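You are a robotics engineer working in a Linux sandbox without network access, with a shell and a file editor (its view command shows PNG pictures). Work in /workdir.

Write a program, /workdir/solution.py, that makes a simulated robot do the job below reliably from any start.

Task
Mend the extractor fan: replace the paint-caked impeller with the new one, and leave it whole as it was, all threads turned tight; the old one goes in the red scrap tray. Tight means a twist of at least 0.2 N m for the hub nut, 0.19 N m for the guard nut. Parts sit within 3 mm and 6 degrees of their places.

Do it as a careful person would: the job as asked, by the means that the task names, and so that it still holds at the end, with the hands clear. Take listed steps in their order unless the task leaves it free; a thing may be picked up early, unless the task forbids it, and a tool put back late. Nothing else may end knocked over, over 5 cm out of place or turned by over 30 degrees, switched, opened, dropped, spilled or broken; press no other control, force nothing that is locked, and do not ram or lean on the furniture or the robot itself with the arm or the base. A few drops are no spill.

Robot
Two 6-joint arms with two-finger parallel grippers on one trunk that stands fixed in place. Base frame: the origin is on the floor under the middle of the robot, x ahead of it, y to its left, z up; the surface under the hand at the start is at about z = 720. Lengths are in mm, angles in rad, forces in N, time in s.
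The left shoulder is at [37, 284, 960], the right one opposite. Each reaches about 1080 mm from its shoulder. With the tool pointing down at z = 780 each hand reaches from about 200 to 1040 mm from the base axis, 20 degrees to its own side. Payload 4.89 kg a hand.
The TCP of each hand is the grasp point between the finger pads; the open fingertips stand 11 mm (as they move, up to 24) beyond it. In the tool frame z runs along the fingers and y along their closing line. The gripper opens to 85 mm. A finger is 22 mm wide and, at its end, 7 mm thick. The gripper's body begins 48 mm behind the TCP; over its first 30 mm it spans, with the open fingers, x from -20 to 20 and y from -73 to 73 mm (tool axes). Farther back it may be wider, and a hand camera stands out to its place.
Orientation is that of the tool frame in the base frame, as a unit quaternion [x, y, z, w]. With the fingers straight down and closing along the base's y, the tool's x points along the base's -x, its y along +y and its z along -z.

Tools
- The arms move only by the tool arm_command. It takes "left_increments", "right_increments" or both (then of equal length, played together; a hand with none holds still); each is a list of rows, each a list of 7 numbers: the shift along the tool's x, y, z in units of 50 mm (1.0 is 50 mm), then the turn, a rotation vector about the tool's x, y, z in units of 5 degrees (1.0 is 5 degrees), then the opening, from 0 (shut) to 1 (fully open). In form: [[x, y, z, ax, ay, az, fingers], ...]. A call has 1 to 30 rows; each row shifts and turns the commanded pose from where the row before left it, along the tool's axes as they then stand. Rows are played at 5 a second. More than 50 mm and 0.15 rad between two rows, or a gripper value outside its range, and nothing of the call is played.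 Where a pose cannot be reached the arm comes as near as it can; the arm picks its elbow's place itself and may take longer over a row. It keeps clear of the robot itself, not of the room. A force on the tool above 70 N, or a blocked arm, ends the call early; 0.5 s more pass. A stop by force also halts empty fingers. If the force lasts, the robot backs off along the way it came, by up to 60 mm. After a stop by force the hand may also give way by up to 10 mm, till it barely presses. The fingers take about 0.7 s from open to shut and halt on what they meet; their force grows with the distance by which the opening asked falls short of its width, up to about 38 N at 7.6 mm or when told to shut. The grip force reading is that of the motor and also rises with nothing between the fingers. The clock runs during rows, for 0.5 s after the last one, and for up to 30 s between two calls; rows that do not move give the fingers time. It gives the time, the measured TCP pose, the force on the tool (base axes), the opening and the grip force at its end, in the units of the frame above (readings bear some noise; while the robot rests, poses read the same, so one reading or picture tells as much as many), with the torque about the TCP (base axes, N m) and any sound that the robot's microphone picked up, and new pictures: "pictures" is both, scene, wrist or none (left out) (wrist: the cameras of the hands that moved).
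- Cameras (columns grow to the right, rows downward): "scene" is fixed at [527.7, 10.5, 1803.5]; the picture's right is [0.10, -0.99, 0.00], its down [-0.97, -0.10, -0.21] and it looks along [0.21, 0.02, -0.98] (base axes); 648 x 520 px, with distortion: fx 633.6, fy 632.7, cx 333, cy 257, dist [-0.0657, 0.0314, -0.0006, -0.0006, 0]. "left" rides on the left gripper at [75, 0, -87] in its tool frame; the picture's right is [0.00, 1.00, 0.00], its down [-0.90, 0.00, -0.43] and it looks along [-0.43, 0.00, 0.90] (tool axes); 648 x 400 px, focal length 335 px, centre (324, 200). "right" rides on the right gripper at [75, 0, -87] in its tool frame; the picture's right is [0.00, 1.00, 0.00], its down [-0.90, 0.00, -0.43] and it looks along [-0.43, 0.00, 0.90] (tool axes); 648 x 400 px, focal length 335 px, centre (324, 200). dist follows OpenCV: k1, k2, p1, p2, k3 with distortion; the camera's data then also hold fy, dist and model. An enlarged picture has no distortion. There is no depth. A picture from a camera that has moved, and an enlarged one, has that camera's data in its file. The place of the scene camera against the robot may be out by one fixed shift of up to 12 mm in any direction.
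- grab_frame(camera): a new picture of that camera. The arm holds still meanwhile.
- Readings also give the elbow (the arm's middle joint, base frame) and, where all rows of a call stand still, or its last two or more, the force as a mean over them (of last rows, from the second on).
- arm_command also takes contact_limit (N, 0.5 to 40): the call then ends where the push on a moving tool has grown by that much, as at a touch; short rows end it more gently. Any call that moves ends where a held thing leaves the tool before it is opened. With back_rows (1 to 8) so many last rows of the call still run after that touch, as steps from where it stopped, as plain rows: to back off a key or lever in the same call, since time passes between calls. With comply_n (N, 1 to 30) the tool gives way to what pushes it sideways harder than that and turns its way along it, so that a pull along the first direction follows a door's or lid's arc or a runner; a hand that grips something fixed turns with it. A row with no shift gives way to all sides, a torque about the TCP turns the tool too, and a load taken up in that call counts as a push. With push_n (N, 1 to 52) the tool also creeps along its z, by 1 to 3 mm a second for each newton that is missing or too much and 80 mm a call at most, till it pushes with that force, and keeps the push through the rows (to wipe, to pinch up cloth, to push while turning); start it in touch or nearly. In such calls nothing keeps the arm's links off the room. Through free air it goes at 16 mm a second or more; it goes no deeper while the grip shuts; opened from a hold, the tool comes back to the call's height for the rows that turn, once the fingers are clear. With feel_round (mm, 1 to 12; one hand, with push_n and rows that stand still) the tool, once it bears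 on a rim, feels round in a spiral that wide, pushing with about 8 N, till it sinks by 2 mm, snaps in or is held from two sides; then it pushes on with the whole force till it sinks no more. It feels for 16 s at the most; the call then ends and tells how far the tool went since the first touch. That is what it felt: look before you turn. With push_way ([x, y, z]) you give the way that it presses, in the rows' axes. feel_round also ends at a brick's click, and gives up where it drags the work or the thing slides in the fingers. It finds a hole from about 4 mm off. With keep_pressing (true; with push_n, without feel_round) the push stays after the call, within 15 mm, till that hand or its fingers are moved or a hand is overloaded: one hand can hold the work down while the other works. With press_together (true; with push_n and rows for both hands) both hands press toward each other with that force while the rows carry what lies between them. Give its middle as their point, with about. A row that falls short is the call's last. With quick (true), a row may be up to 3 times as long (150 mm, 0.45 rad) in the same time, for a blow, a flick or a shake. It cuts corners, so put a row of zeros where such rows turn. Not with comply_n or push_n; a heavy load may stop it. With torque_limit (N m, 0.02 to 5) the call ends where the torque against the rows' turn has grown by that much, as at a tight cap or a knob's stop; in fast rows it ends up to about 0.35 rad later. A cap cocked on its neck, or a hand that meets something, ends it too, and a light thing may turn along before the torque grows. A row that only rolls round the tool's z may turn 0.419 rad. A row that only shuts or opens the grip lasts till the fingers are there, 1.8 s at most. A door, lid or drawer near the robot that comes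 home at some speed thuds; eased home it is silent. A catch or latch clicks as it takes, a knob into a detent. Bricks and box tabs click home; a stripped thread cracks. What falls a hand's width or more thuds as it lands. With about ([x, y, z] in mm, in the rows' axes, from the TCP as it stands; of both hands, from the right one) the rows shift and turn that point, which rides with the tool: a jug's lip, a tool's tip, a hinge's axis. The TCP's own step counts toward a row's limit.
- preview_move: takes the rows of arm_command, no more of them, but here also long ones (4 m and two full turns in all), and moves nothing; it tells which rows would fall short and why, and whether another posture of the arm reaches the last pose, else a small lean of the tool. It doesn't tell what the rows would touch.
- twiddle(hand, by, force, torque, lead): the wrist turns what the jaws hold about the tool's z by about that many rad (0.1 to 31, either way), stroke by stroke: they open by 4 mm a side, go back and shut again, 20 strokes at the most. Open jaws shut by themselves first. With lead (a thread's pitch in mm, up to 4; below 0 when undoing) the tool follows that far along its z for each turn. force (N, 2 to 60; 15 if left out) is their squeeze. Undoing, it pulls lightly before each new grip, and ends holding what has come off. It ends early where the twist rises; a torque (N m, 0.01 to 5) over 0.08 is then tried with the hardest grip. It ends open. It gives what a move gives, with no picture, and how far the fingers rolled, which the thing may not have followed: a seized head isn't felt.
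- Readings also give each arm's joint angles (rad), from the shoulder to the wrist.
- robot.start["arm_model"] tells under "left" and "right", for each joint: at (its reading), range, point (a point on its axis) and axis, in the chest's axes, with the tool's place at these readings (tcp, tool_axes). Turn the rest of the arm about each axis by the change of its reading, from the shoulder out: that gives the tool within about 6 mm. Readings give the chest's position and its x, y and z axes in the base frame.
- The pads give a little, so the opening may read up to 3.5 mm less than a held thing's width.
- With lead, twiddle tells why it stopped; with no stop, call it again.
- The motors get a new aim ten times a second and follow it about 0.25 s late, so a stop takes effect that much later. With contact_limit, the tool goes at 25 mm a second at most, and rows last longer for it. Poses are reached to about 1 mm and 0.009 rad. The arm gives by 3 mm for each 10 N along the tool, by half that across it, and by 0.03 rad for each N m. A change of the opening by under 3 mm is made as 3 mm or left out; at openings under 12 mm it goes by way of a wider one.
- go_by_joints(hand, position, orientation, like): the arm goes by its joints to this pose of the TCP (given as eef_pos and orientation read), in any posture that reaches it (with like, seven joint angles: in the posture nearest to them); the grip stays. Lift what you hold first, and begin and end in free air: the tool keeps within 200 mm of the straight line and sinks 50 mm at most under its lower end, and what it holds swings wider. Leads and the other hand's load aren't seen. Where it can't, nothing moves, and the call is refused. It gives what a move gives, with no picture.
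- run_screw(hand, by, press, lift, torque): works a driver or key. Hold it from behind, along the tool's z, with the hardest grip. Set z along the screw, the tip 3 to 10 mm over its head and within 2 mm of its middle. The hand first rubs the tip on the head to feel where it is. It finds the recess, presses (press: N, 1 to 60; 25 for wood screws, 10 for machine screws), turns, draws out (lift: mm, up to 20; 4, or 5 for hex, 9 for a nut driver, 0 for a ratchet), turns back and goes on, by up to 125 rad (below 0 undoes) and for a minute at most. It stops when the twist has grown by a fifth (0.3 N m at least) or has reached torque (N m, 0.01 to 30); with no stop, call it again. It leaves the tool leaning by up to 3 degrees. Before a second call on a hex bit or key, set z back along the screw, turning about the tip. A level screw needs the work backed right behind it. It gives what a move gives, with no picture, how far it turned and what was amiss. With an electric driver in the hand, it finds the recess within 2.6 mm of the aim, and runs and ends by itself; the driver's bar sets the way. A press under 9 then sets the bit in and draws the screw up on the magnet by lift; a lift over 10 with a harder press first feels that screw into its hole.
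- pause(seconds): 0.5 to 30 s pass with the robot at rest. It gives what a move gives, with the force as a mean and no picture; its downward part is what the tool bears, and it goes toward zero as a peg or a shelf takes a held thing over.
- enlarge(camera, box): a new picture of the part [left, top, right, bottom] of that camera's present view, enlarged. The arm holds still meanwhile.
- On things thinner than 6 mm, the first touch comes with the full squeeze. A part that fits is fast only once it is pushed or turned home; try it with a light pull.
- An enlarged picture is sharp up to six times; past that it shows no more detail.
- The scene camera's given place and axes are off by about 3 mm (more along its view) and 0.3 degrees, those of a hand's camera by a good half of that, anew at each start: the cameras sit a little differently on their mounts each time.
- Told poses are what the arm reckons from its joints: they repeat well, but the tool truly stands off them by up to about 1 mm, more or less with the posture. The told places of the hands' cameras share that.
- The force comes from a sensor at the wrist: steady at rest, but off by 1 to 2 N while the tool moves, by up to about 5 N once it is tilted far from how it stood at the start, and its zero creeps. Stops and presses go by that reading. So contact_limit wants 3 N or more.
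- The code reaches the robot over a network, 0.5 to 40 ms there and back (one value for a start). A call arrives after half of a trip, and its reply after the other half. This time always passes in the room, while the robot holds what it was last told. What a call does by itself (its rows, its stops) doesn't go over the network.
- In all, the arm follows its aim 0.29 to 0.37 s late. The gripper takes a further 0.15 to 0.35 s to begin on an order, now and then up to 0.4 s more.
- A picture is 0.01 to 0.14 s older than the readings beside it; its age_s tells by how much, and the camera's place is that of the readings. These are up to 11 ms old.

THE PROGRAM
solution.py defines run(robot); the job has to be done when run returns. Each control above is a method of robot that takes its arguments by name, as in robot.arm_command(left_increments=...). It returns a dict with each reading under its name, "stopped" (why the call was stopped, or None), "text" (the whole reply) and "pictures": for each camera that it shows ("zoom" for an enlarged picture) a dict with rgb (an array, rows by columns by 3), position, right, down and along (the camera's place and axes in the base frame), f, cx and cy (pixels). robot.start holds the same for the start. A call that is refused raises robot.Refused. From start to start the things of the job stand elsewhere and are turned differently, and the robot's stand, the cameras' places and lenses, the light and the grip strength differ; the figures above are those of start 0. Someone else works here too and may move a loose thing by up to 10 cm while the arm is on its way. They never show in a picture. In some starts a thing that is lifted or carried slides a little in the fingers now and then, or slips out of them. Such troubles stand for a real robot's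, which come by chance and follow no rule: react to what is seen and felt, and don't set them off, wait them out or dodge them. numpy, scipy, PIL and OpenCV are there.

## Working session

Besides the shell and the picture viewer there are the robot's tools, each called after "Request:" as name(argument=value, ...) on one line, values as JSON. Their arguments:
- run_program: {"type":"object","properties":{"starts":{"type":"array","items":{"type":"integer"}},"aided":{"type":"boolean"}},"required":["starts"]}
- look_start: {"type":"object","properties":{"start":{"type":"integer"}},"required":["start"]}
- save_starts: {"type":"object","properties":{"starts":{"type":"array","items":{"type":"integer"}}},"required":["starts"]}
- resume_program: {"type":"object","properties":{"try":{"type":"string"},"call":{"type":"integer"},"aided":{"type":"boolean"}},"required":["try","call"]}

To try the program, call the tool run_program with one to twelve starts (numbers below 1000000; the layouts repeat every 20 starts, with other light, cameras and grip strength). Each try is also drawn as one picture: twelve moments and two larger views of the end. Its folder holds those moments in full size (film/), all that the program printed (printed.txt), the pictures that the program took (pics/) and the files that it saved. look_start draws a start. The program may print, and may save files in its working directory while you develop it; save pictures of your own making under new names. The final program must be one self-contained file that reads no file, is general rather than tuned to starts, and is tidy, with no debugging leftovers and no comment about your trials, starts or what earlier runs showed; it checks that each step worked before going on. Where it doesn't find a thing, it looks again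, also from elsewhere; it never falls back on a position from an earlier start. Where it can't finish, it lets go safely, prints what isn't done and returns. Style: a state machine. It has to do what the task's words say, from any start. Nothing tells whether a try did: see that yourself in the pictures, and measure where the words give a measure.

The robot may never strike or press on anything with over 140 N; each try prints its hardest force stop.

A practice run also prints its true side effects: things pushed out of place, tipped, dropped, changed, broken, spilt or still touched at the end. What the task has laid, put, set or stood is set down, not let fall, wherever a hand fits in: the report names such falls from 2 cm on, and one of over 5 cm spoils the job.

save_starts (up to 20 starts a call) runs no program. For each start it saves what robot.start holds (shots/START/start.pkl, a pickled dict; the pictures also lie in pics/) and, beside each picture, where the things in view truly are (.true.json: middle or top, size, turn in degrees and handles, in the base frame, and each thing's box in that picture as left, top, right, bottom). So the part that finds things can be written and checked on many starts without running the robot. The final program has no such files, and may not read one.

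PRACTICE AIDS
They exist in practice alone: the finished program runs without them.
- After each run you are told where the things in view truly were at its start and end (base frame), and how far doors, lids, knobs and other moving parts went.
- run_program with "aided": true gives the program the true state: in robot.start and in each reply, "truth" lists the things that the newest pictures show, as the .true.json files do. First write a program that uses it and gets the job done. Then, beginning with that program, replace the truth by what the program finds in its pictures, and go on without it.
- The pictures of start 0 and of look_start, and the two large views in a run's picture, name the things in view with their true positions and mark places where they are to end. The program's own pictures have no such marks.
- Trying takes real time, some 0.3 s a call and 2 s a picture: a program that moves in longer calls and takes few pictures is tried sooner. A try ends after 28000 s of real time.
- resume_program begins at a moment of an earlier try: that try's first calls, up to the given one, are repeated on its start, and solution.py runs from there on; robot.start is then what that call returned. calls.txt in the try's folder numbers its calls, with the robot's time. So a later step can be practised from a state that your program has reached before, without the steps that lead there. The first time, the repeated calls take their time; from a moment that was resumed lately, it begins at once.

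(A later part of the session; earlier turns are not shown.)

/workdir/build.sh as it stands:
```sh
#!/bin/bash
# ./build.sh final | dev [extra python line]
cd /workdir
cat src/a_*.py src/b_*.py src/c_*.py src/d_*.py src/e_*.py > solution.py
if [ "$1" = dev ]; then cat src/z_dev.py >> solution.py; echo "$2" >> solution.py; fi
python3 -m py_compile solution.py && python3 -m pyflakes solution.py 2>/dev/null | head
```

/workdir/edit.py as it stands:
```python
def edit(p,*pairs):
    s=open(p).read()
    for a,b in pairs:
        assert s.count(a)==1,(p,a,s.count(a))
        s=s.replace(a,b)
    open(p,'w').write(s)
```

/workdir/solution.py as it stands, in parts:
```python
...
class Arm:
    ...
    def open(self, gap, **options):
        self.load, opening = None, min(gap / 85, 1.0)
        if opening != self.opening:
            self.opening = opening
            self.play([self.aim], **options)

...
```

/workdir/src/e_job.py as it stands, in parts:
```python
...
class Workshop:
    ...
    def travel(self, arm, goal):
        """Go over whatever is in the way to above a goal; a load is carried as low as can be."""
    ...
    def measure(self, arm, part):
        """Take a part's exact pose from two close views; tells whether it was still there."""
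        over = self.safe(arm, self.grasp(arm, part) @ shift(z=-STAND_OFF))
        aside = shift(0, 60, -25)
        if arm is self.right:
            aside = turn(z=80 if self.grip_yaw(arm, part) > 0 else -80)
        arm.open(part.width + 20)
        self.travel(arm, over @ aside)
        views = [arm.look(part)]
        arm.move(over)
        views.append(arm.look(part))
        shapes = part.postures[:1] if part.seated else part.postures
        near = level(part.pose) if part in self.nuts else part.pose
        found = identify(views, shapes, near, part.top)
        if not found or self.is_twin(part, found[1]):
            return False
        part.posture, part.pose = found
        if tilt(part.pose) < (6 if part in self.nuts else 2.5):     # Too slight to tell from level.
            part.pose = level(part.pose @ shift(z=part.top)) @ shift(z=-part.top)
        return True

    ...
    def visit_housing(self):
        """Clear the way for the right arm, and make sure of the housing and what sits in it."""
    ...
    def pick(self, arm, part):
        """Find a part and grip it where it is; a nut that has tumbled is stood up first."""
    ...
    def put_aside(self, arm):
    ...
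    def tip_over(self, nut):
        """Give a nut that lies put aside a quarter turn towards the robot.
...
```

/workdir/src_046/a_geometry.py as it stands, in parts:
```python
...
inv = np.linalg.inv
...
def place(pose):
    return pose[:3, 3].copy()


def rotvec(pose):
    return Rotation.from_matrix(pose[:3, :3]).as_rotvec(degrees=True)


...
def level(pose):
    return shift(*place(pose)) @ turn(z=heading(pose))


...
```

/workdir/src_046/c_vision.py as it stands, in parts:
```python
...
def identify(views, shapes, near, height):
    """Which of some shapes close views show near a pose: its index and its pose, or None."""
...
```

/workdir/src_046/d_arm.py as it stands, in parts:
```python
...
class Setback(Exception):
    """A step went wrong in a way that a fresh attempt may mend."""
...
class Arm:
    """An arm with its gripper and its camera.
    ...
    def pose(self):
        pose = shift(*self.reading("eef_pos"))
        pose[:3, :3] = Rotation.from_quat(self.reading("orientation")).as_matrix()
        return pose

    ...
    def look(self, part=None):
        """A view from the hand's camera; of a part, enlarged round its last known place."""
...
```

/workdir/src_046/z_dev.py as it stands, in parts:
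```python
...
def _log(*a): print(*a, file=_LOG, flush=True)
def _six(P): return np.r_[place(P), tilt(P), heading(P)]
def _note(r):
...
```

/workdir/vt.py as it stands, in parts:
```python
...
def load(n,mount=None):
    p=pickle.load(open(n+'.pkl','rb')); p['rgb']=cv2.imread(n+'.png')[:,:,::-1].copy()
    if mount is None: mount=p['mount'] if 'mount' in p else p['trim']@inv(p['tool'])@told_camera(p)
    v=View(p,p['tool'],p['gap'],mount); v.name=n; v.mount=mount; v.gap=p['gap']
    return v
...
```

```bash
cd /workdir && cat src/a_geometry.py src/c_vision.py
```

```text
"""Replace the impeller of the extractor fan.

The guard nuts, the guard, the hub nut and the old impeller come off in turn; the old impeller goes
into the scrap tray, and the fan is built up again round the new one. Parts are found by fitting
their edges in the hand cameras' pictures; seats and threads are checked by touch, pull and twist.
"""

from contextlib import suppress
from dataclasses import dataclass
from functools import cache, partial

import cv2
import numpy as np
from scipy.ndimage import maximum_filter1d
from scipy.optimize import least_squares
from scipy.spatial.transform import Rotation

# ---------------------------------------------------------------------------------------------
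# Geometry. Poses are 4 x 4 matrices; lengths are in mm and angles in degrees.
# ---------------------------------------------------------------------------------------------

inv = np.linalg.inv


def shift(x=0.0, y=0.0, z=0.0):
    pose = np.eye(4)
    pose[:3, 3] = x, y, z
    return pose


def turn(x=0.0, y=0.0, z=0.0):
    pose = np.eye(4)
    pose[:3, :3] = Rotation.from_rotvec([x, y, z], degrees=True).as_matrix()
    return pose


def nudge(six):
    return shift(*six[:3]) @ turn(*six[3:])


def place(pose):
    return pose[:3, 3].copy()


def rotvec(pose):
    return Rotation.from_matrix(pose[:3, :3]).as_rotvec(degrees=True)


def heading(pose):
    return np.degrees(np.arctan2(pose[1, 0], pose[0, 0]))


def tilt(pose):
    return np.degrees(np.arccos(np.clip(pose[2, 2], -1, 1)))


def level(pose):
    return shift(*place(pose)) @ turn(z=heading(pose))


def apply(pose, points):
    return np.asarray(points, float) @ pose[:3, :3].T + pose[:3, 3]


def apart(a, b):
    """Distance between two poses as seen from above."""
    return np.hypot(*(a[:2, 3] - b[:2, 3]))


def line(start, goal, pace):
    """Poses from after start up to goal, at most pace and 8 degrees apart."""
    offset, swing = place(goal) - place(start), rotvec(inv(start) @ goal)
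    count = int(max(np.linalg.norm(offset) / pace, np.linalg.norm(swing) / 8)) + 1
    return [shift(*offset * share) @ start @ turn(*swing * share)
            for share in np.arange(1, count + 1) / count]


def wrap(angle, period=360.0):
    return (angle + period / 2) % period - period / 2


def unit(vectors):
    return vectors / np.maximum(np.linalg.norm(vectors, axis=-1, keepdims=True), 1e-9)


# ---------------------------------------------------------------------------------------------
# Vision: a coarse search for a shape on a level plane, then a fit of its edges in the picture.
# ---------------------------------------------------------------------------------------------

MOUNT_SLACK = (2, 2, 2, 0.25, 0.25, 0.25)
FREE = (5, 5, 5, 6, 6, 4)
ROUGH = (5, 5, 5, 1, 1, 3)
FLAT = (3, 3, 0.01, 0.01, 0.01, 2)
SNUG = (1.5, 1.5, 0.2, 0.3, 0.3, 3)
AGREEMENT = 0.6     # the share of a shape's edges that has to bear out a fit
LIKENESS = 0.55     # the score that a shape has to reach in close views; wirework stays under it
BRIGHTNESS_AND_HUE = np.array([[1 / 3, 1 / 3, 1 / 3], [0.8, -0.8, 0], [0, -0.8, 0.8]], np.float32)


def finger_reach(gap):
    """How far the fingertips stand beyond the TCP at this opening."""
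    return np.interp(gap, [0, 26, 38, 47, 60, 85], [24.3, 23.8, 22.8, 21.4, 18.9, 11])


def finger_outlines(tip, half):
    """Pad, finger and knuckle, each as its half width and its corners in the tool's y and z."""
    return [(11, [(half - 1, tip), (half + 8, tip), (half - 1, tip - 42), (half + 8, tip - 42)]),
            (7, [(half, tip - 11), (half + 14, tip - 11), (half + 16, tip - 42), (half, tip - 42)]),
            (15, [(half - 1, tip - 42), (half + 20, tip - 39), (65, -62), (12 + half / 2, -62)])]


def told_camera(picture):
    camera = shift(*picture["position"])
    axes = np.column_stack([picture[name] for name in ("right", "down", "along")])
    camera[:3, :3] = Rotation.from_matrix(axes).as_matrix()
    return camera


class View:
    """A hand camera's picture, with the camera's pose and a mask of what the fingers hide."""

    def __init__(self, picture, tool, gap, mount):
        self.rgb = np.asarray(picture["rgb"], np.float32)
        self.image = cv2.GaussianBlur(self.rgb @ BRIGHTNESS_AND_HUE.T, (0, 0), 0.8)
        self.focal = picture["f"]
        self.centre = np.array([picture["cx"], picture["cy"]]) - 0.5
        self.tool, self.camera = tool, tool @ mount
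        self.world = inv(self.camera)
        self.open = np.ones(self.rgb.shape[:2], np.float32)
        for x, corners in finger_outlines(finger_reach(gap), gap / 2):
            for side in (1, -1):
                self.cover(apply(tool, [(u, side * y, z) for y, z in corners for u in (x, -x)]))

    def cover(self, points):
        """Mask what a convex body with these corners hides."""
        cv2.fillConvexPoly(self.open, cv2.convexHull(self.project(points).astype(np.int32)), 0)

    def is_red(self, points):
        """Judged against the picture's mean colour, which takes out the camera's cast."""
        pixels = self.project(points)[None]
        colour = self.sample(self.rgb, pixels)[self.shows(pixels)].sum(axis=0)
        red, green, blue = colour / self.rgb.mean(axis=(0, 1))
        return bool(red > 1.5 * max(green, blue))

    def project(self, points):
        local = apply(self.world, points)
        return self.focal * local[..., :2] / np.maximum(local[..., 2:], 1) + self.centre

    @staticmethod
    def sample(image, pixels):
        return cv2.remap(image, pixels.astype(np.float32), None, cv2.INTER_LINEAR)

    def shows(self, pixels):
        return self.sample(self.open, pixels) > 0.99

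    def scale(self, points):
        """Pixels to the mm at these points."""
        return self.focal / np.maximum(apply(self.world, points)[..., 2], 1)

    def edge_map(self, centre, count, cell):
        """Edge directions (as doubled angles) on a level grid about centre, and what is in view."""
        steps = (np.arange(2 * count + 1) - count) * cell
        grid = centre + np.stack(np.broadcast_arrays(steps[:, None], steps, 0.0), axis=-1)
        pixels = self.project(grid)
        blur = max(0.5 * cell * self.scale(centre), 0.3)
        flat = self.sample(cv2.GaussianBlur(self.image, (0, 0), blur), pixels)
        flat /= np.maximum(cv2.blur(flat[..., :1], (5, 5))[..., None], 0) + 25
        dx, dy = (cv2.Sobel(flat, -1, *order, scale=1 / 8) for order in ((0, 1), (1, 0)))
        xx, yy, xy = (dx * dx).sum(-1), (dy * dy).sum(-1), (dx * dy).sum(-1)
        shown = cv2.erode(self.shows(pixels).astype(np.float32), np.ones((3, 3)))
        weight = shown / (xx + yy + 0.02 ** 2)
        return (yy - xx) * weight, -2 * xy * weight, shown


def search(view, shape, near, radius, swing=180):
    """The best poses of a shape within radius of a pose and as high, turned by swing at most."""
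    cell = float(np.clip(shape.radius / 20, 0.6, 2.0))
    reach, margin = int(radius / cell) + 1, int(np.hypot(shape.radius, shape.height) / cell) + 2
    layers = cache(lambda k: view.edge_map(place(near) + [0, 0, k * cell], reach + margin, cell))
    span = min(swing, shape.period / 2) if shape.period else 0
    turns = np.linspace(-span, span, 1 + 2 * round(np.radians(span) * shape.radius / (2.4 * cell)))
    size, sight = 2 * reach + 1, place(view.camera) - place(near)
    best, best_turn = np.full((size, size), -1.0), np.zeros((size, size))
    for angle in turns:
        pose = near @ turn(z=angle)
        shown = shape.edges[shape.shown_to(place(inv(pose) @ view.camera))]
        edges = moved(shift(*-place(pose)) @ pose, shown)
        ways = edges[:, 3:] - edges[:, 5:] * sight / sight[2]
        doubled = 2 * np.arctan2(ways[:, 1], ways[:, 0])
        corners = np.round(edges[:, :3] / cell).astype(int) + [margin, margin, 0]
        total, seen = np.zeros((2, size, size), np.float32)
        for (i, j, k), way in zip(corners, doubled):
            cos, sin, visible = (layer[i:i + size, j:j + size] for layer in layers(k))
            total += cos * np.float32(np.cos(way)) + sin * np.float32(np.sin(way))
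            seen += visible
        score = total / np.maximum(seen, 0.6 * len(edges))
        best_turn[score > best] = angle
        best = np.maximum(best, score)
    found = []
    for _ in range(4):
        i, j = np.unravel_index(best.argmax(), best.shape)
        offset = shift((i - reach) * cell, (j - reach) * cell)
        found.append((best[i, j], offset @ near @ turn(z=best_turn[i, j])))
        cv2.circle(best, (int(j), int(i)), max(int(shape.radius / cell / 2), 3), -1, -1)
    return found


def triangulate(views, poses, height):
    """The last pose, moved to where the rays to a point at this height in each pose cross."""
    points = [apply(pose, [0, 0, height]) for pose in poses]
    rays = [unit(point - place(view.camera)) for view, point in zip(views, points)]
    across = [np.eye(3) - np.outer(ray, ray) for ray in rays]
    crossing = np.linalg.solve(sum(across), sum(a @ point for a, point in zip(across, points)))
    return shift(*crossing - points[-1]) @ poses[-1]


class Edges:
    """Where a view shows the edges of a shape, looked for within reach of a supposed pose."""

    def __init__(self, view, shape, pose, reach):
        local = shape.edges[shape.shown_to(place(inv(pose) @ view.camera))]
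        edges = moved(pose, local)
        pixels, scale = view.project(edges[:, :3]), view.scale(edges[:, :3])
        normal = unit(view.project(edges[:, :3] + 0.1 * edges[:, 3:]) - pixels)[:, ::-1] * [1, -1]
        span = max(reach * np.median(scale), 2.0)
        steps = np.arange(-span - 1, span + 1.01, 0.5)
        lines = pixels[:, None] + steps[:, None] * normal[:, None]
        beside = normal[:, None, ::-1] * [1, -1]
        profile = sum(view.sample(view.image, lines + k * beside) for k in (-1.5, 0, 1.5)) / 3
        slope = np.linalg.norm(profile[:, 2:] - profile[:, :-2], axis=-1)
        strength = slope / (profile[:, 1:-1, 0] + 25)
        peak = (slope[:, 1:-1] >= slope[:, :-2]) & (slope[:, 1:-1] > slope[:, 2:])
        merit = peak * np.sqrt(strength[:, 1:-1]) * np.exp(-(steps[2:-2] / span) ** 2)
        rows, at = np.arange(len(edges)), merit.argmax(axis=1) + 1
        before, top, after = (slope[rows, at + k] for k in (-1, 0, 1))
        fine = 0.25 * (after - before) / np.maximum(2 * top - before - after, 1e-6)
        visible = view.shows(lines).all(axis=1)
        keep = visible & (merit.max(axis=1) > 0.1)
        self.view, self.visible, self.due = view, visible.sum(), len(local)
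        self.points, self.normal, self.scale = local[keep, :3], normal[keep], scale[keep]
        self.pixels = pixels[keep] + (steps[at + 1] + fine)[keep, None] * normal[keep]
        self.noise = np.maximum(0.15, 0.4 / self.scale)

    def misfit(self, pose):
        """How far each edge lies from where this pose puts it, in units of its noise."""
        error = self.view.project(apply(pose, self.points)) - self.pixels
        return (error * self.normal).sum(axis=1) / self.scale / self.noise


def soften(misfit, width):
    """Residuals whose squares level off beyond width, so that stray edges count little."""
    return 0.5 * misfit / np.sqrt(1 + (misfit / width) ** 2)


def fit(views, shape, guess, slack, reaches=(2.5, 1.2, 0.7)):
    """The pose near a guess that suits the views best, and the share of edges that bear it out.

    slack holds the standard deviations of the guess: three shifts, three turns.
    """
    slack, change, pose = np.array(slack, float), np.zeros(6), guess
    for reach in reaches:
        found = [Edges(view, shape, pose, reach) for view in views]

        def residuals(trial):
            trial_pose = guess @ nudge(trial * slack)
            misfits = np.concatenate([edges.misfit(trial_pose) for edges in found])
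            return np.append(soften(misfits, 2 * reach), trial)

        change = least_squares(residuals, change, method="lm").x
        pose = guess @ nudge(change * slack)
    agreeing = sum((np.abs(edges.misfit(pose)) < 2.5).sum() for edges in found)
    return pose, agreeing / sum(max(edges.visible, 0.3 * edges.due) for edges in found)


def identify(views, shapes, near, height):
    """Which of some shapes close views show near a pose: its index and its pose, or None."""
    outcomes = []
    for index, shape in enumerate(shapes):
        scores, poses = zip(*(search(view, shape, near, 12)[0] for view in views))
        pose, share = fit(views, shape, triangulate(views, poses, height), FREE)
        if share > AGREEMENT and np.mean(scores) > LIKENESS:
            outcomes.append((share + np.mean(scores) / 2, index, pose))
    return max(outcomes)[1:] if outcomes else None


def calibrate(views, shape, guess, slack):
    """The correction of a camera's mount, and the pose of a shape, on which all views agree."""
    slack, change = np.concatenate([MOUNT_SLACK, slack]), np.zeros(12)

    def outcome(trial):
        return nudge((trial * slack)[:6]), guess @ nudge((trial * slack)[6:])

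    def apparent(trial):
        trim, pose = outcome(trial)
        return [view.tool @ inv(view.tool @ trim) @ pose for view in views]

    def misfits(trial):
        return np.concatenate([edges.misfit(pose) for edges, pose in zip(found, apparent(trial))])

    def seen_in(view):
        matches = [search(view, shape, shift(z=z) @ guess, 14, 0)[0] for z in range(-8, 9, 2)]
        _, rough = max(matches, key=lambda match: match[0])
        return fit([view], shape, rough, ROUGH, (3, 1.2))[0]

    poses = [seen_in(view) for view in views]
    for reach, width in ((0.8, 20), (2.0, 4), (0.8, 1.5)):
        found = [Edges(view, shape, pose, reach) for view, pose in zip(views, poses)]
        change = least_squares(lambda trial: np.append(soften(misfits(trial), width), trial),
                               change, method="lm").x
        poses = apparent(change)
    share = (np.abs(misfits(change)) < 2.5).sum() / max(sum(edges.visible for edges in found), 1)
    return *outcome(change), share
```

```bash
cd /workdir && ./build.sh dev "LAST = 'take off the guard'" && echo ok
```

```text
ok
```

Request:
run_program(starts=[172], aided=true)

```text
start 172: the program ran to its end; ended at 467 s after 286 calls; force stops 0; side effects: none; picture: runs/048_start172/film.png
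truly, at the start (base frame, mm): new impeller middle [729.0, 241.0, 739.0], turned 10.0 degrees; fan guard middle [825.0, -195.0, 811.0], turned -90.0 degrees; hub nut middle [825.0, -195.0, 788.0], turned -90.0 degrees; guard nut middle [825.0, -109.0, 813.0], turned -90.0 degrees; guard nut middle [825.0, -281.0, 813.0], turned -90.0 degrees; paint-caked impeller middle [825.0, -198.0, 768.0], turned -90.0 degrees; fan scrap top [903.0, 151.0, 732.0], turned -90.0 degrees; red scrap tray middle [903.0, 151.0, 743.0], turned -90.0 degrees; fan housing middle [825.0, -195.0, 770.0], turned -90.0 degrees; extractor fan board middle [825.0, -195.0, 724.0], turned -90.0 degrees
truly, at the end (base frame, mm): new impeller middle [729.0, 241.0, 739.0], turned 10.0 degrees; fan guard middle [825.0, -486.0, 737.0], turned -90.0 degrees; hub nut middle [825.0, -195.0, 788.0], turned -90.0 degrees; guard nut middle [556.0, -410.0, 728.0], turned 114.0 degrees; paint-caked impeller middle [825.0, -198.0, 768.0], turned -90.0 degrees; fan scrap top [903.0, 151.0, 732.0], turned -90.0 degrees; fan housing middle [825.0, -195.0, 770.0], turned -90.0 degrees; extractor fan board middle [825.0, -195.0, 724.0], turned -90.0 degrees; leaflet middle [1133.0, -249.0, 853.0], turned -97.0 degrees; cement bottle board middle [855.0, -195.0, 450.0], turned -90.0 degrees
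While trying to take off the second guard nut: the second guard nut slipped out of the fingers.
While trying to take off the second guard nut: the second guard nut slipped out of the fingers.
The fan is mended.
```

```bash
cd /workdir && grep -n "SETBACK\|STATE" runs/048_start172/log.txt; awk '/STATE take off the second/,/STATE take off the guard$/' runs/048_start172/log.txt | grep -v "regrip\|is_fast\|roll_to\|search" | cut -c1-210 | sed -n 8,90p
```

```text
10:== STATE draw back the left arm call 0 real 0
12:== STATE find the fan call 1 real 3
76:== STATE find the new impeller call 25 real 37
114:== STATE take off the first guard nut call 44 real 67
197:== STATE take off the second guard nut call 118 real 256
275:!! SETBACK take off the second guard nut : Setback('the second guard nut slipped out of the fingers')
278:== STATE take off the second guard nut call 191 real 429
339:!! SETBACK take off the second guard nut : Setback('the second guard nut slipped out of the fingers')
342:== STATE take off the second guard nut call 228 real 476
403:== STATE take off the guard call 265 real 534
  #129 r _play_drop<grip            t=218.7 n14 [ 824.9 -280.7  834.4] e [-0.   0.1 -0.5] [ 0.3 -0.1  0.1] F [0.6, 0.0, 0.4] Tz 0.01 gap 45.2 j6 0 
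      fit grip<pick GUARD_NUT[0] v [20] [ 824.81 -280.48  804.82    0.07  -89.93] d [-0.1   0.29 -0.05] stray 0.31 share 0.97
  #132 r _play_drop<open            t=221.3 n1 [ 824.9 -280.8  834.4] e [ 0.   0.  -0.5] [ 0.3  0.  -0.1] F [0.5, -0.9, 0.8] Tz 0.03 gap 26.0 j6 0 
      fit grip<pick GUARD_NUT[0] v [21] [ 824.87 -280.41  804.82    0.08  -89.93] d [-0.04  0.36 -0.04] stray 0.37 share 0.98
  #137 r _play_drop<open            t=226.4 n1 [ 824.9 -280.8  834.4] e [0. 0. 0.] [-0.  0. -0.] F [0.3, -0.1, 0.3] Tz 0.0 gap 38.8 j6 0 
  #140 r _play_drop<open            t=230.4 n1 [ 824.8 -280.8  834.6] e [-0.1  0.  -0.2] [-0.1  0.3 -0.2] F [0.6, 0.3, -0.1] Tz 0.0 gap 26.0 j6 136 
            T guard nut1 (825.0, -281.0, 814.0, -157.0, 0)
  #144 r _play_drop<open            t=237.9 n1 [ 824.6 -280.6  835.7] e [0.  0.  0.1] [-0.  0. -0.] F [0.6, 0.8, -1.0] Tz 0.01 gap 38.8 j6 -157 
  #147 r _play_drop<open            t=243.6 n1 [ 824.8 -280.9  836.1] e [ 0.2 -0.3  0.3] [-0.   0.2  0.2] F [0.4, 0.1, 0.4] Tz -0.01 gap 26.0 j6 157 
            T guard nut1 (825.0, -281.0, 815.0, 158.0, 0)
  #151 r _play_drop<open            t=251.5 n1 [ 824.6 -280.4  836.9] e [0.  0.  0.1] [-0.  0.  0.] F [1.2, 0.8, -0.5] Tz -0.01 gap 38.8 j6 -157 
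  #154 r _play_drop<open            t=257.2 n1 [ 824.9 -280.5  836.8] e [ 0.3 -0.1  0.3] [ 0.1 -0.1 -0. ] F [0.4, 0.8, 0.5] Tz 0.0 gap 26.0 j6 158 
            T guard nut1 (825.0, -281.0, 815.0, 113.0, 0)
  #158 r _play_drop<open            t=265.1 n1 [ 825.3 -280.7  837.7] e [0.  0.  0.1] [0. 0. 0.] F [0.4, 1.0, -0.2] Tz -0.01 gap 38.8 j6 -157 
  #161 r _play_drop<open            t=270.7 n1 [ 825.4 -280.7  837.7] e [0.1 0.  0.4] [ 0.5 -0.   0.1] F [-0.1, 0.9, -0.3] Tz -0.01 gap 26.0 j6 157 
            T guard nut1 (825.0, -281.0, 816.0, 67.0, 0)
  #165 r _play_drop<open            t=278.6 n1 [ 824.9 -281.   838.5] e [0. 0. 0.] [ 0.  0. -0.] F [1.9, -0.2, -0.3] Tz -0.01 gap 38.8 j6 -157 
  #168 r _play_drop<open            t=284.2 n1 [ 824.9 -280.7  838.7] e [0.  0.3 0.6] [-0.  -0.5 -0.1] F [-0.1, 0.2, 0.2] Tz -0.02 gap 26.0 j6 158 
            T guard nut1 (825.0, -281.0, 817.0, 23.0, 0)
  #172 r _play_drop<open            t=292.0 n1 [ 825.  -280.7  839.6] e [0.  0.  0.1] [-0.  -0.   0.1] F [1.1, 0.3, 0.1] Tz 0.0 gap 38.8 j6 -158 
  #175 r _play_drop<open            t=297.8 n1 [ 825.  -280.6  839.4] e [0.  0.1 0.5] [-0.3  0.2  0.1] F [0.1, -0.2, 0.4] Tz -0.02 gap 26.0 j6 157 
            T guard nut1 (825.0, -281.0, 818.0, -22.0, 0)
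  #179 r _play_drop<open            t=305.5 n1 [ 825.  -280.6  840.1] e [0.1 0.1 0. ] [-0.3  0.5 -0. ] F [0.6, 0.3, -0.8] Tz 0.0 gap 38.8 j6 -158 
  #182 r _play_drop<open            t=311.0 n1 [ 825.2 -280.6  839.9] e [0.3 0.1 0.3] [-0.3  0.3 -0. ] F [0.0, 1.0, 0.1] Tz -0.03 gap 26.0 j6 157 
            T guard nut1 (825.0, -281.0, 819.0, -67.0, 0)
            T guard nut1 (825.0, -281.0, 827.0, -68.0, 0)
  #185 r _play_drop<lift            t=318.6 n3 [ 825.  -281.   860.8] e [0.  0.  0.1] [-0.  -0.  -0.2] F [0.6, 0.4, -0.7] Tz -0.01 gap 26.0 j6 -157 
            T guard nut1 (825.0, -281.0, 839.0, -68.0, 0)
  #186 r _play_drop<travel          t=319.6 n2 [ 825.1 -281.   860.7] e [0.1 0.  0. ] [-0.1  0.2 -0.2] F [0.2, 0.3, 0.3] Tz 0.0 gap 26.0 j6 -158 
            T guard nut1 (825.0, -281.0, 839.0, 135.0, 0)
  #189 r _play_drop<travel          t=325.0 n17 [ 689.1 -402.5  813.2] e [134.4 122.   45.5] [0.2 0.1 0.3] F [1.0, 0.3, 0.0] Tz 0.0 gap 0.0 j6 -11 
            T guard nut1 (707.0, -386.0, 736.0, 89.0, 0)
!! SETBACK take off the second guard nut : Setback('the second guard nut slipped out of the fingers')
  #190 r _play_drop<open            t=326.7 n1 [ 689.1 -402.5  813.2] e [0. 0. 0.] [-0. -0. -0.] F [1.2, 0.0, 0.1] Tz 0.0 gap 44.8 j6 -11 
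  #191 r _play_drop<release         t=327.5 n1 [ 689.1 -402.4  843.5] e [-0.1  0.2  0.3] [-0.1 -0.   0. ] F [1.2, 1.2, -0.1] Tz 0.0 gap 44.8 j6 -11 
== STATE take off the second guard nut call 191 real 429
  #192 r _play_drop<travel          t=330.4 n11 [ 824.7 -194.6  892.1] e [-0.1  0.1 -0.3] [-0.1  0.3 -0.3] F [1.5, -0.1, -0.1] Tz -0.01 gap 44.8 j6 7 
      fit follow_housing<visit_housing BASE_PLATE v [22] [ 824.34 -194.53  727.38    0.    -89.85] d [-0.48  0.12 -0.  ] stray 0.66 share 1.00
  #195 r _play_drop<open            t=332.3 n1 [ 824.6 -194.7  892.2] e [-0.1 -0.1  0.1] [ 0.1 -0.  -0. ] F [1.5, 0.2, -0.3] Tz -0.02 gap 44.8 j6 7 
  #196 r _play_drop<travel          t=335.6 n13 [ 691.3 -403.3  867.3] e [ 1.4 -0.7 -0.6] [-0.1 -0.3  0.3] F [-0.1, 0.8, 0.3] Tz 0.02 gap 44.8 j6 -91 
  #199 r _play_drop<measure         t=339.5 n11 [ 689.6 -403.1  867.4] e [-0.3 -0.5 -0.5] [ 0.2 -0.2 -0.3] F [0.4, -0.1, -0.2] Tz 0.0 gap 44.8 j6 -10 
      fit identify<measure GUARD_NUT[0] v [23, 24] [ 707.36 -385.23  725.13    0.4   157.29] d [-1.12  0.45  0.82] stray 1.49 share 0.95
      fit identify<measure GUARD_NUT[1] v [23, 24] [ 711.17 -384.15  726.1    14.76  157.46] d [3.59 1.24 2.97] stray 4.82 share 0.53
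      fit identify<measure GUARD_NUT[2] v [23, 24] [ 701.75 -391.65  737.19    0.06 -172.59] d [ 1.64  0.5  -2.93] stray 4.02 share 0.33
  #202 r _play_drop<travel          t=342.7 n5 [ 625.7 -402.9  908.8] e [ 0.2  0.  -0.6] [ 0.2  0.  -0.2] F [0.2, -0.1, 0.0] Tz -0.01 gap 44.8 j6 -12 
  #203 r _play_drop<open            t=344.2 n1 [ 625.7 -402.9  908.8] e [0. 0. 0.] [-0.  0.  0.] F [-0.1, 0.0, 0.1] Tz 0.0 gap 84.8 j6 -12 
      fit recognise<find GUARD_NUT[0] v [25] [ 708.38 -385.51  724.98    1.48  157.27] d [-0.57  0.18  1.6 ] stray 1.88 share 0.93
  #206 r _play_drop<open            t=348.7 n1 [ 625.7 -402.9  908.8] e [0. 0. 0.] [-0.  0.  0.] F [0.0, 0.1, 0.1] Tz -0.01 gap 46.0 j6 -12 
  #207 r _play_drop<travel          t=351.9 n13 [ 705.8 -386.1  810. ] e [-0.4 -0.4  0.1] [-0.1  0.3  0. ] F [0.3, 1.2, 0.3] Tz 0.01 gap 46.0 j6 -89 
  #210 r _play_drop<measure         t=355.9 n11 [ 706.2 -386.   810.5] e [ 0.  -0.3  0.6] [-0.1 -0.4 -0. ] F [1.1, 0.1, -0.5] Tz 0.0 gap 46.0 j6 -9 
      fit identify<measure GUARD_NUT[0] v [26, 27] [ 706.75 -386.14  728.01    0.79  157.26] d [ 0.28 -0.42 -0.23] stray 0.55 share 0.98
      fit identify<measure GUARD_NUT[1] v [26, 27] [ 707.59 -382.01  728.71   14.2   156.96] d [ 1.04  3.85 -0.14] stray 3.99 share 0.51
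      fit identify<measure GUARD_NUT[2] v [26, 27] [ 708.   -385.23  726.06    3.68 -163.81] d [ 1.49  0.81 -2.58] stray 3.70 share 0.64
  #213 r _play_drop<grip            t=360.6 n13 [ 706.9 -385.9  757.9] e [ 0.1  0.  -0.1] [-0.2 -0.5  0.1] F [0.7, 0.4, -0.7] Tz 0.0 gap 45.6 j6 -9 
      fit grip<pick GUARD_NUT[0] v [28] [ 707.1  -385.82  727.95    0.09  157.26] d [ 0.27  0.12 -0.05] stray 0.32 share 0.97
  #216 r _play_drop<open            t=363.6 n1 [ 707.1 -386.   758. ] e [ 0.3 -0.1  0. ] [ 0.2 -0.3  0.1] F [0.8, 0.3, -0.3] Tz 0.01 gap 26.0 j6 -9 
            T guard nut1 (707.0, -386.0, 736.0, 89.0, 1)
  #217 r _play_drop<open            t=364.9 n1 [ 707.1 -386.   758. ] e [0. 0. 0.] [-0.  0.  0.] F [0.9, -0.3, 0.1] Tz 0.01 gap 38.8 j6 -9 
            T guard nut1 (707.0, -386.0, 736.0, 89.0, 0)
  #220 r _play_drop<open            t=368.6 n1 [ 707.1 -385.9  758.6] e [0.  0.1 0.6] [ 0.  0. -0.] F [0.0, 0.5, -0.4] Tz 0.0 gap 26.0 j6 -99 
      fit grip<pick GUARD_NUT[0] v [29] [ 706.85 -385.94  728.      0.03   -0.  ] d [-0.25  0.06 -0.01] stray 0.26 share 1.00
            T guard nut1 (707.0, -386.0, 744.0, 89.0, 0)
  #224 r _play_drop<lift            t=373.2 n2 [ 707.  -385.8  770.7] e [-0.1  0.1 -0.9] [ 0.  0. -0.] F [1.3, 0.3, -0.2] Tz 0.0 gap 26.0 j6 -99 
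            T guard nut1 (707.0, -386.0, 748.0, 89.0, 0)
  #226 r _play_drop<travel          t=376.7 n14 [ 608.5 -476.1  775.7] e [53.6 48.8  7.7] [-0.2  0.  31.8] F [0.3, -0.6, 0.1] Tz 0.0 gap 0.0 j6 -52 
            T guard nut1 (647.0, -432.0, 728.0, 42.0, 0)
!! SETBACK take off the second guard nut : Setback('the second guard nut slipped out of the fingers')
  #227 r _play_drop<open            t=378.3 n1 [ 608.5 -476.1  775.7] e [ 0.   0.1 -0.1] [-0.1 -0.   0.1] F [0.3, -0.2, -0.2] Tz 0.0 gap 44.8 j6 -52 
  #228 r _play_drop<release         t=379.2 n1 [ 608.3 -476.1  805.7] e [-0.2  0.  -0.1] [-0.1 -0.   0.1] F [0.6, 0.4, -0.7] Tz -0.01 gap 44.8 j6 -52 
== STATE take off the second guard nut call 228 real 476
  #229 r _play_drop<travel          t=382.8 n15 [ 824.8 -195.2  891.8] e [-0.  -0.5 -0.6] [-0.2 -0.2 -0.2] F [0.1, 0.0, 0.0] Tz 0.01 gap 44.8 j6 7 
      fit follow_housing<visit_housing BASE_PLATE v [30] [ 825.01 -194.89  727.38    0.    -89.86] d [ 0.18 -0.24 -0.  ] stray 0.45 share 1.00
  #232 r _play_drop<open            t=384.8 n1 [ 824.8 -195.1  891.9] e [0.  0.1 0.1] [ 0.1 -0.1  0.1] F [0.4, 0.2, 0.5] Tz 0.01 gap 44.8 j6 7 
  #233 r _play_drop<travel          t=388.2 n14 [ 608.9 -476.5  830.4] e [ 0.6 -0.6  0.2] [0.4 0.1 0.2] F [1.4, 0.5, 0.0] Tz -0.02 gap 44.8 j6 -100 
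  #236 r _play_drop<measure         t=392.2 n11 [ 608.9 -476.   830.3] e [ 0.6 -0.1  0.1] [-0.1  0.1  0.2] F [0.9, 0.8, -0.4] Tz 0.01 gap 44.8 j6 -20 
      fit identify<measure GUARD_NUT[0] v [31, 32] [ 615.08 -467.3   756.08    1.92  -58.41] d [-1.35 -0.83  5.8 ] stray 6.16 share 0.10
      fit identify<measure GUARD_NUT[1] v [31, 32] [ 603.55 -478.07  756.54    0.    -58.39] d [0. 0. 0.] stray 0.00 share 0.00
      fit identify<measure GUARD_NUT[2] v [31, 32] [ 604.37 -478.87  757.15    0.   -141.47] d [0. 0. 0.] stray 0.00 share 0.00
  #239 r _play_drop<travel          t=395.5 n6 [ 545.3 -476.1  909.7] e [0.6 0.4 0.3] [-0.2  0.1  0.2] F [0.8, 0.6, -0.7] Tz -0.01 gap 44.8 j6 -23 
  #240 r _play_drop<open            t=397.0 n1 [ 545.2 -476.2  909.7] e [-0.1 -0.1  0. ] [-0.  -0.  -0.5] F [0.8, 1.1, -0.3] Tz -0.01 gap 84.8 j6 -22 
      fit recognise<find GUARD_NUT[0] v [33] [ 553.2  -411.09  723.87    2.88  -58.37] d [-0.55 -0.43  0.49] stray 0.85 share 0.90
      fit recognise<find GUARD_NUT[0] v [33] [ 643.89 -432.84  722.59    3.95  -58.3 ] d [ 0.74 -0.58 -0.79] stray 1.22 share 0.77
  #243 r _play_drop<open            t=401.1 n1 [ 545.2 -476.2  909.7] e [-0.1 -0.1  0. ] [-0.  -0.  -0.5] F [0.6, 0.5, -0.5] Tz -0.01 gap 45.6 j6 -22 
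```

```bash
cd /workdir && python3 - <<'E'
import cv2,numpy as np
d='runs/047_start172/'
ims=[cv2.resize(cv2.imread(d+p),(520,340)) for p in ['pics/275_zoom.png','pics/278_zoom.png','pics/284_zoom.png','pics/303_right.png','film/10_496s.png','film/11_586s.png']]
cv2.imwrite('my/f172.png',np.vstack([np.hstack(ims[:3]),np.hstack(ims[3:])]))
E
```

```text
(no output)
```

View /workdir/my/f172.png

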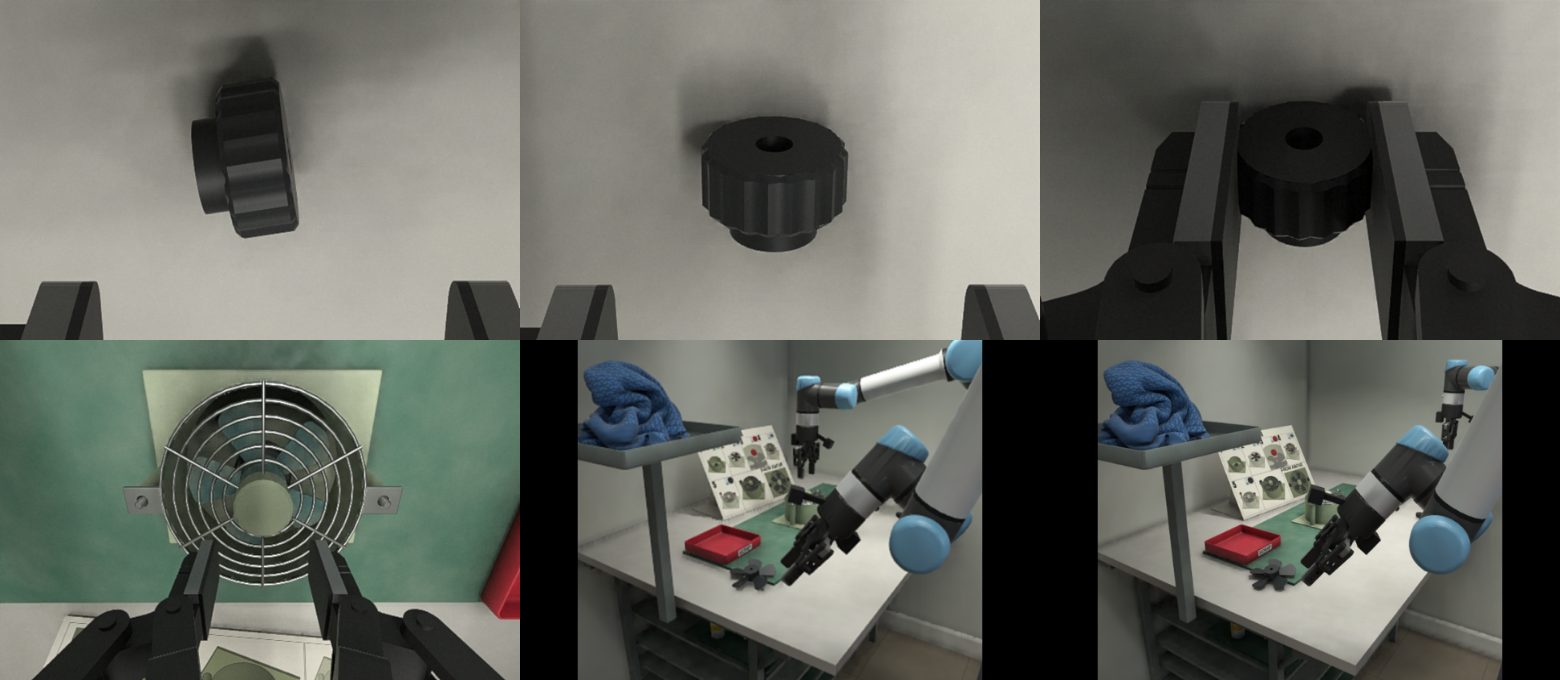

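```bash
cd /workdir && python3 - <<'E'
import pickle, numpy as np, json
d=pickle.load(open('runs/048_start172/v/state_0191.pkl','rb'))
print(d['name'], [ (None if p[0] is None else np.round(np.array(p[0])[:3,3]).tolist(), p[2], p[3]) for p in d['parts']])
for n in (303,):
    print(json.load(open('runs/047_start172/pics/%d_right.json'%n)))
E
cat > /tmp/probe.py <<'E'
def run(robot):
    s = robot.start
    print({k: s[k] for k in s if k.startswith('right') or k in ('stopped', 'text')})
E
cp /tmp/probe.py solution.py
```

```text
take off the second guard nut [([825.0, -195.0, 727.0], False, 0), (None, False, 0), ([825.0, -195.0, 801.0], True, 0), ([825.0, -195.0, 755.0], True, 0), ([725.0, 239.0, 728.0], False, 0), ([556.0, -410.0, 719.0], False, 0), ([689.0, -402.0, 783.0], False, 0), ([825.0, -195.0, 779.0], True, 0)]
{'position': [748.3, -196.0, 979.4], 'right': [-0.0009, 1.0, -0.0007], 'down': [0.9014, 0.0011, 0.433], 'along': [0.433, -0.0002, -0.9014], 'f': 335.2, 'cx': 324.0, 'cy': 200.0, 'age_s': 0.033}
```

Request:
resume_program(try="047_start172", call=265)

```text
start 172: the program ran to its end; ended at 449 s after 0 calls; force stops 0; side effects: none; picture: runs/049_start172/film.png
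truly, at the start (base frame, mm): new impeller middle [729.0, 241.0, 739.0], turned 10.0 degrees; fan guard middle [825.0, -195.0, 811.0], turned -90.0 degrees; hub nut middle [825.0, -195.0, 788.0], turned -90.0 degrees; guard nut middle [825.0, -109.0, 813.0], turned -90.0 degrees; guard nut middle [825.0, -281.0, 813.0], turned -90.0 degrees; paint-caked impeller middle [825.0, -198.0, 768.0], turned -90.0 degrees; fan scrap top [903.0, 151.0, 732.0], turned -90.0 degrees; red scrap tray middle [903.0, 151.0, 743.0], turned -90.0 degrees; fan housing middle [825.0, -195.0, 770.0], turned -90.0 degrees; extractor fan board middle [825.0, -195.0, 724.0], turned -90.0 degrees
truly, at the end (base frame, mm): new impeller middle [729.0, 241.0, 739.0], turned 10.0 degrees; fan guard middle [825.0, -195.0, 811.0], turned -90.0 degrees; hub nut middle [825.0, -195.0, 788.0], turned -90.0 degrees; guard nut middle [555.0, -411.0, 728.0], turned 135.0 degrees; paint-caked impeller middle [825.0, -198.0, 768.0], turned -90.0 degrees; fan scrap top [903.0, 151.0, 732.0], turned -90.0 degrees; fan housing middle [825.0, -195.0, 770.0], turned -90.0 degrees; extractor fan board middle [825.0, -195.0, 724.0], turned -90.0 degrees
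{'stopped': None, 'text': "clock: 448.6\nleft_eef_pos: [490.4, 420.0, 901.0]\nleft_orientation: [0.889, 0.281, 0.344, -0.11]\nleft_contact_force: [0.0, -0.2, 0.7]\nleft_wrist_torque: [0.0, 0.04, 0.05]\nleft_finger_gap: 58.4\nleft_grasp_force: 0.2\nleft_joint angles: [-0.138, 0.136, 0.0, 2.623, 3.44, 1.885, -2.78]\nleft_elbow: [118.1, 421.1, 1381.0]\nright_eef_pos: [564.1, -447.6, 823.6]\nright_orientation: [-0.379, 0.725, -0.37, 0.44]\nright_contact_force: [-1.5, -0.2, 2.0]\nright_wrist_torque: [0.11, 0.16, 0.08]\nright_finger_gap: 44.4\nright_grasp_force: 0.1\nright_joint angles: [-0.419, 1.049, 0.0, 2.498, 4.763, 1.381, -1.248]\nright_elbow: [399.0, -563.1, 1172.0]\nright hand out of reach, approached as far as the arm can: row 2 (row 2: joint 4 at its end (1 is at the shoulder); short by 28.0 mm and 0.122 rad)\nright joints allow a turn about the tool's z of: [4.189, -1.745]\nchest position: [0.0, -0.1, 960.1]\nchest axes: [[1.0, 0.0, 0.0], [0.0, 1.0, 0.0001], [0.0, -0.0001, 1.0]]", 'right_eef_pos': [564.1, -447.6, 823.6], 'right_orientation': [-0.379, 0.725, -0.37, 0.44], 'right_contact_force': [-1.5, -0.2, 2.0], 'right_wrist_torque': [0.11, 0.16, 0.08], 'right_finger_gap': 44.4, 'right_grasp_force': 0.1, 'right_joint angles': [-0.419, 1.049, 0.0, 2.498, 4.763, 1.381, -1.248], 'right_elbow': [399.0, -563.1, 1172.0], 'right hand out of reach, approached as far as the arm can': 'row 2 (row 2: joint 4 at its end (1 is at the shoulder); short by 28.0 mm and 0.122 rad)', "right joints allow a turn about the tool's z of": [4.189, -1.745]}
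```

```bash
cd /workdir && python3 - <<'E'
from edit import edit
edit('src/e_job.py',
('''        """Take a part's exact pose from two close views; tells whether it was still there."""
        over =''','''        """Take a part's exact pose from two close views; tells whether it was still there."""
        if part in self.nuts:
            part.pose = level(part.pose)
        over ='''),
('''        self.travel(arm, over @ aside)
        views = [arm.look(part)]
''','''        try:
            self.travel(arm, over @ aside)
        except OutOfReach:
            return False
        views = [arm.look(part)]
'''),
('''        near = level(part.pose) if part in self.nuts else part.pose
        found = identify(views, shapes, near, part.top)
''','''        found = identify(views, shapes, part.pose, part.top)
'''))
E
cat >> src/z_dev.py <<'E'

# ---- slips while a nut is stood up (practice only) ----
TIPTEST = None
_TIP = [None]
_play2 = Arm.play
def _play_tip(self, poses, **o):
    a = _TIP[0]
    if a and self.load and _sys._getframe(2).f_code.co_name == 'tip_over' and not o and len(poses) > 10:
        k = a.pop(); part = self.load; P = [self.aim] + poses
        steps = [inv(x) @ y for x, y in zip(P, P[1:])] + [np.eye(4)] * 2
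        rows = [[*(place(s) / 50).tolist(), *(rotvec(s) / 5).tolist(), 0.0 if i < k else (part.width + 12) / 85] for i, s in enumerate(steps[:k + 4])]
        self.reply = self.robot.arm_command(**{self.side + '_increments': rows[:30]}, pictures='none')
        self.aim = self.pose
        self.reply = self.robot.arm_command(**{self.side + '_increments': [[0] * 7]}, pictures='none')
        part.pose = self.pose @ self.held; self.load, part.seated = None, False
        _note(self.reply); _log('   DROP in tip_over, row', k, 'of', len(poses), 'believed', _six(part.pose))
        raise Setback('the %s slipped out of the fingers' % part.name)
    return _play2(self, poses, **o)
Arm.play = _play_tip
_states2 = _states0
def _states0(self):
    S = _states2(self)
    if not TIPTEST: return S
    seed = int(_os.getcwd().split('start')[-1]) if 'start' in _os.getcwd() else int(abs(self.right.pose[0, 3]) * 10)
    rng = np.random.default_rng(seed); nut = self.guard_nuts[0]
    def test(todo):
        arm = self.right; self.visit_housing()
        if todo:
            todo.pop(); self.pick(arm, nut); self.put_aside(arm); self.tip_over(nut)
            _TIP[0] = [int(rng.integers(3, 20))]
        self.pick(arm, nut); _TIP[0] = None; self.put_aside(arm)
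    return S[:4] + [('tip test %d' % i, partial(test, [1])) for i in range(TIPTEST)] + S[-1:]
E
./build.sh dev "TIPTEST = 5; ATTEMPTS = 5" && echo ok
```

```text
ok
```

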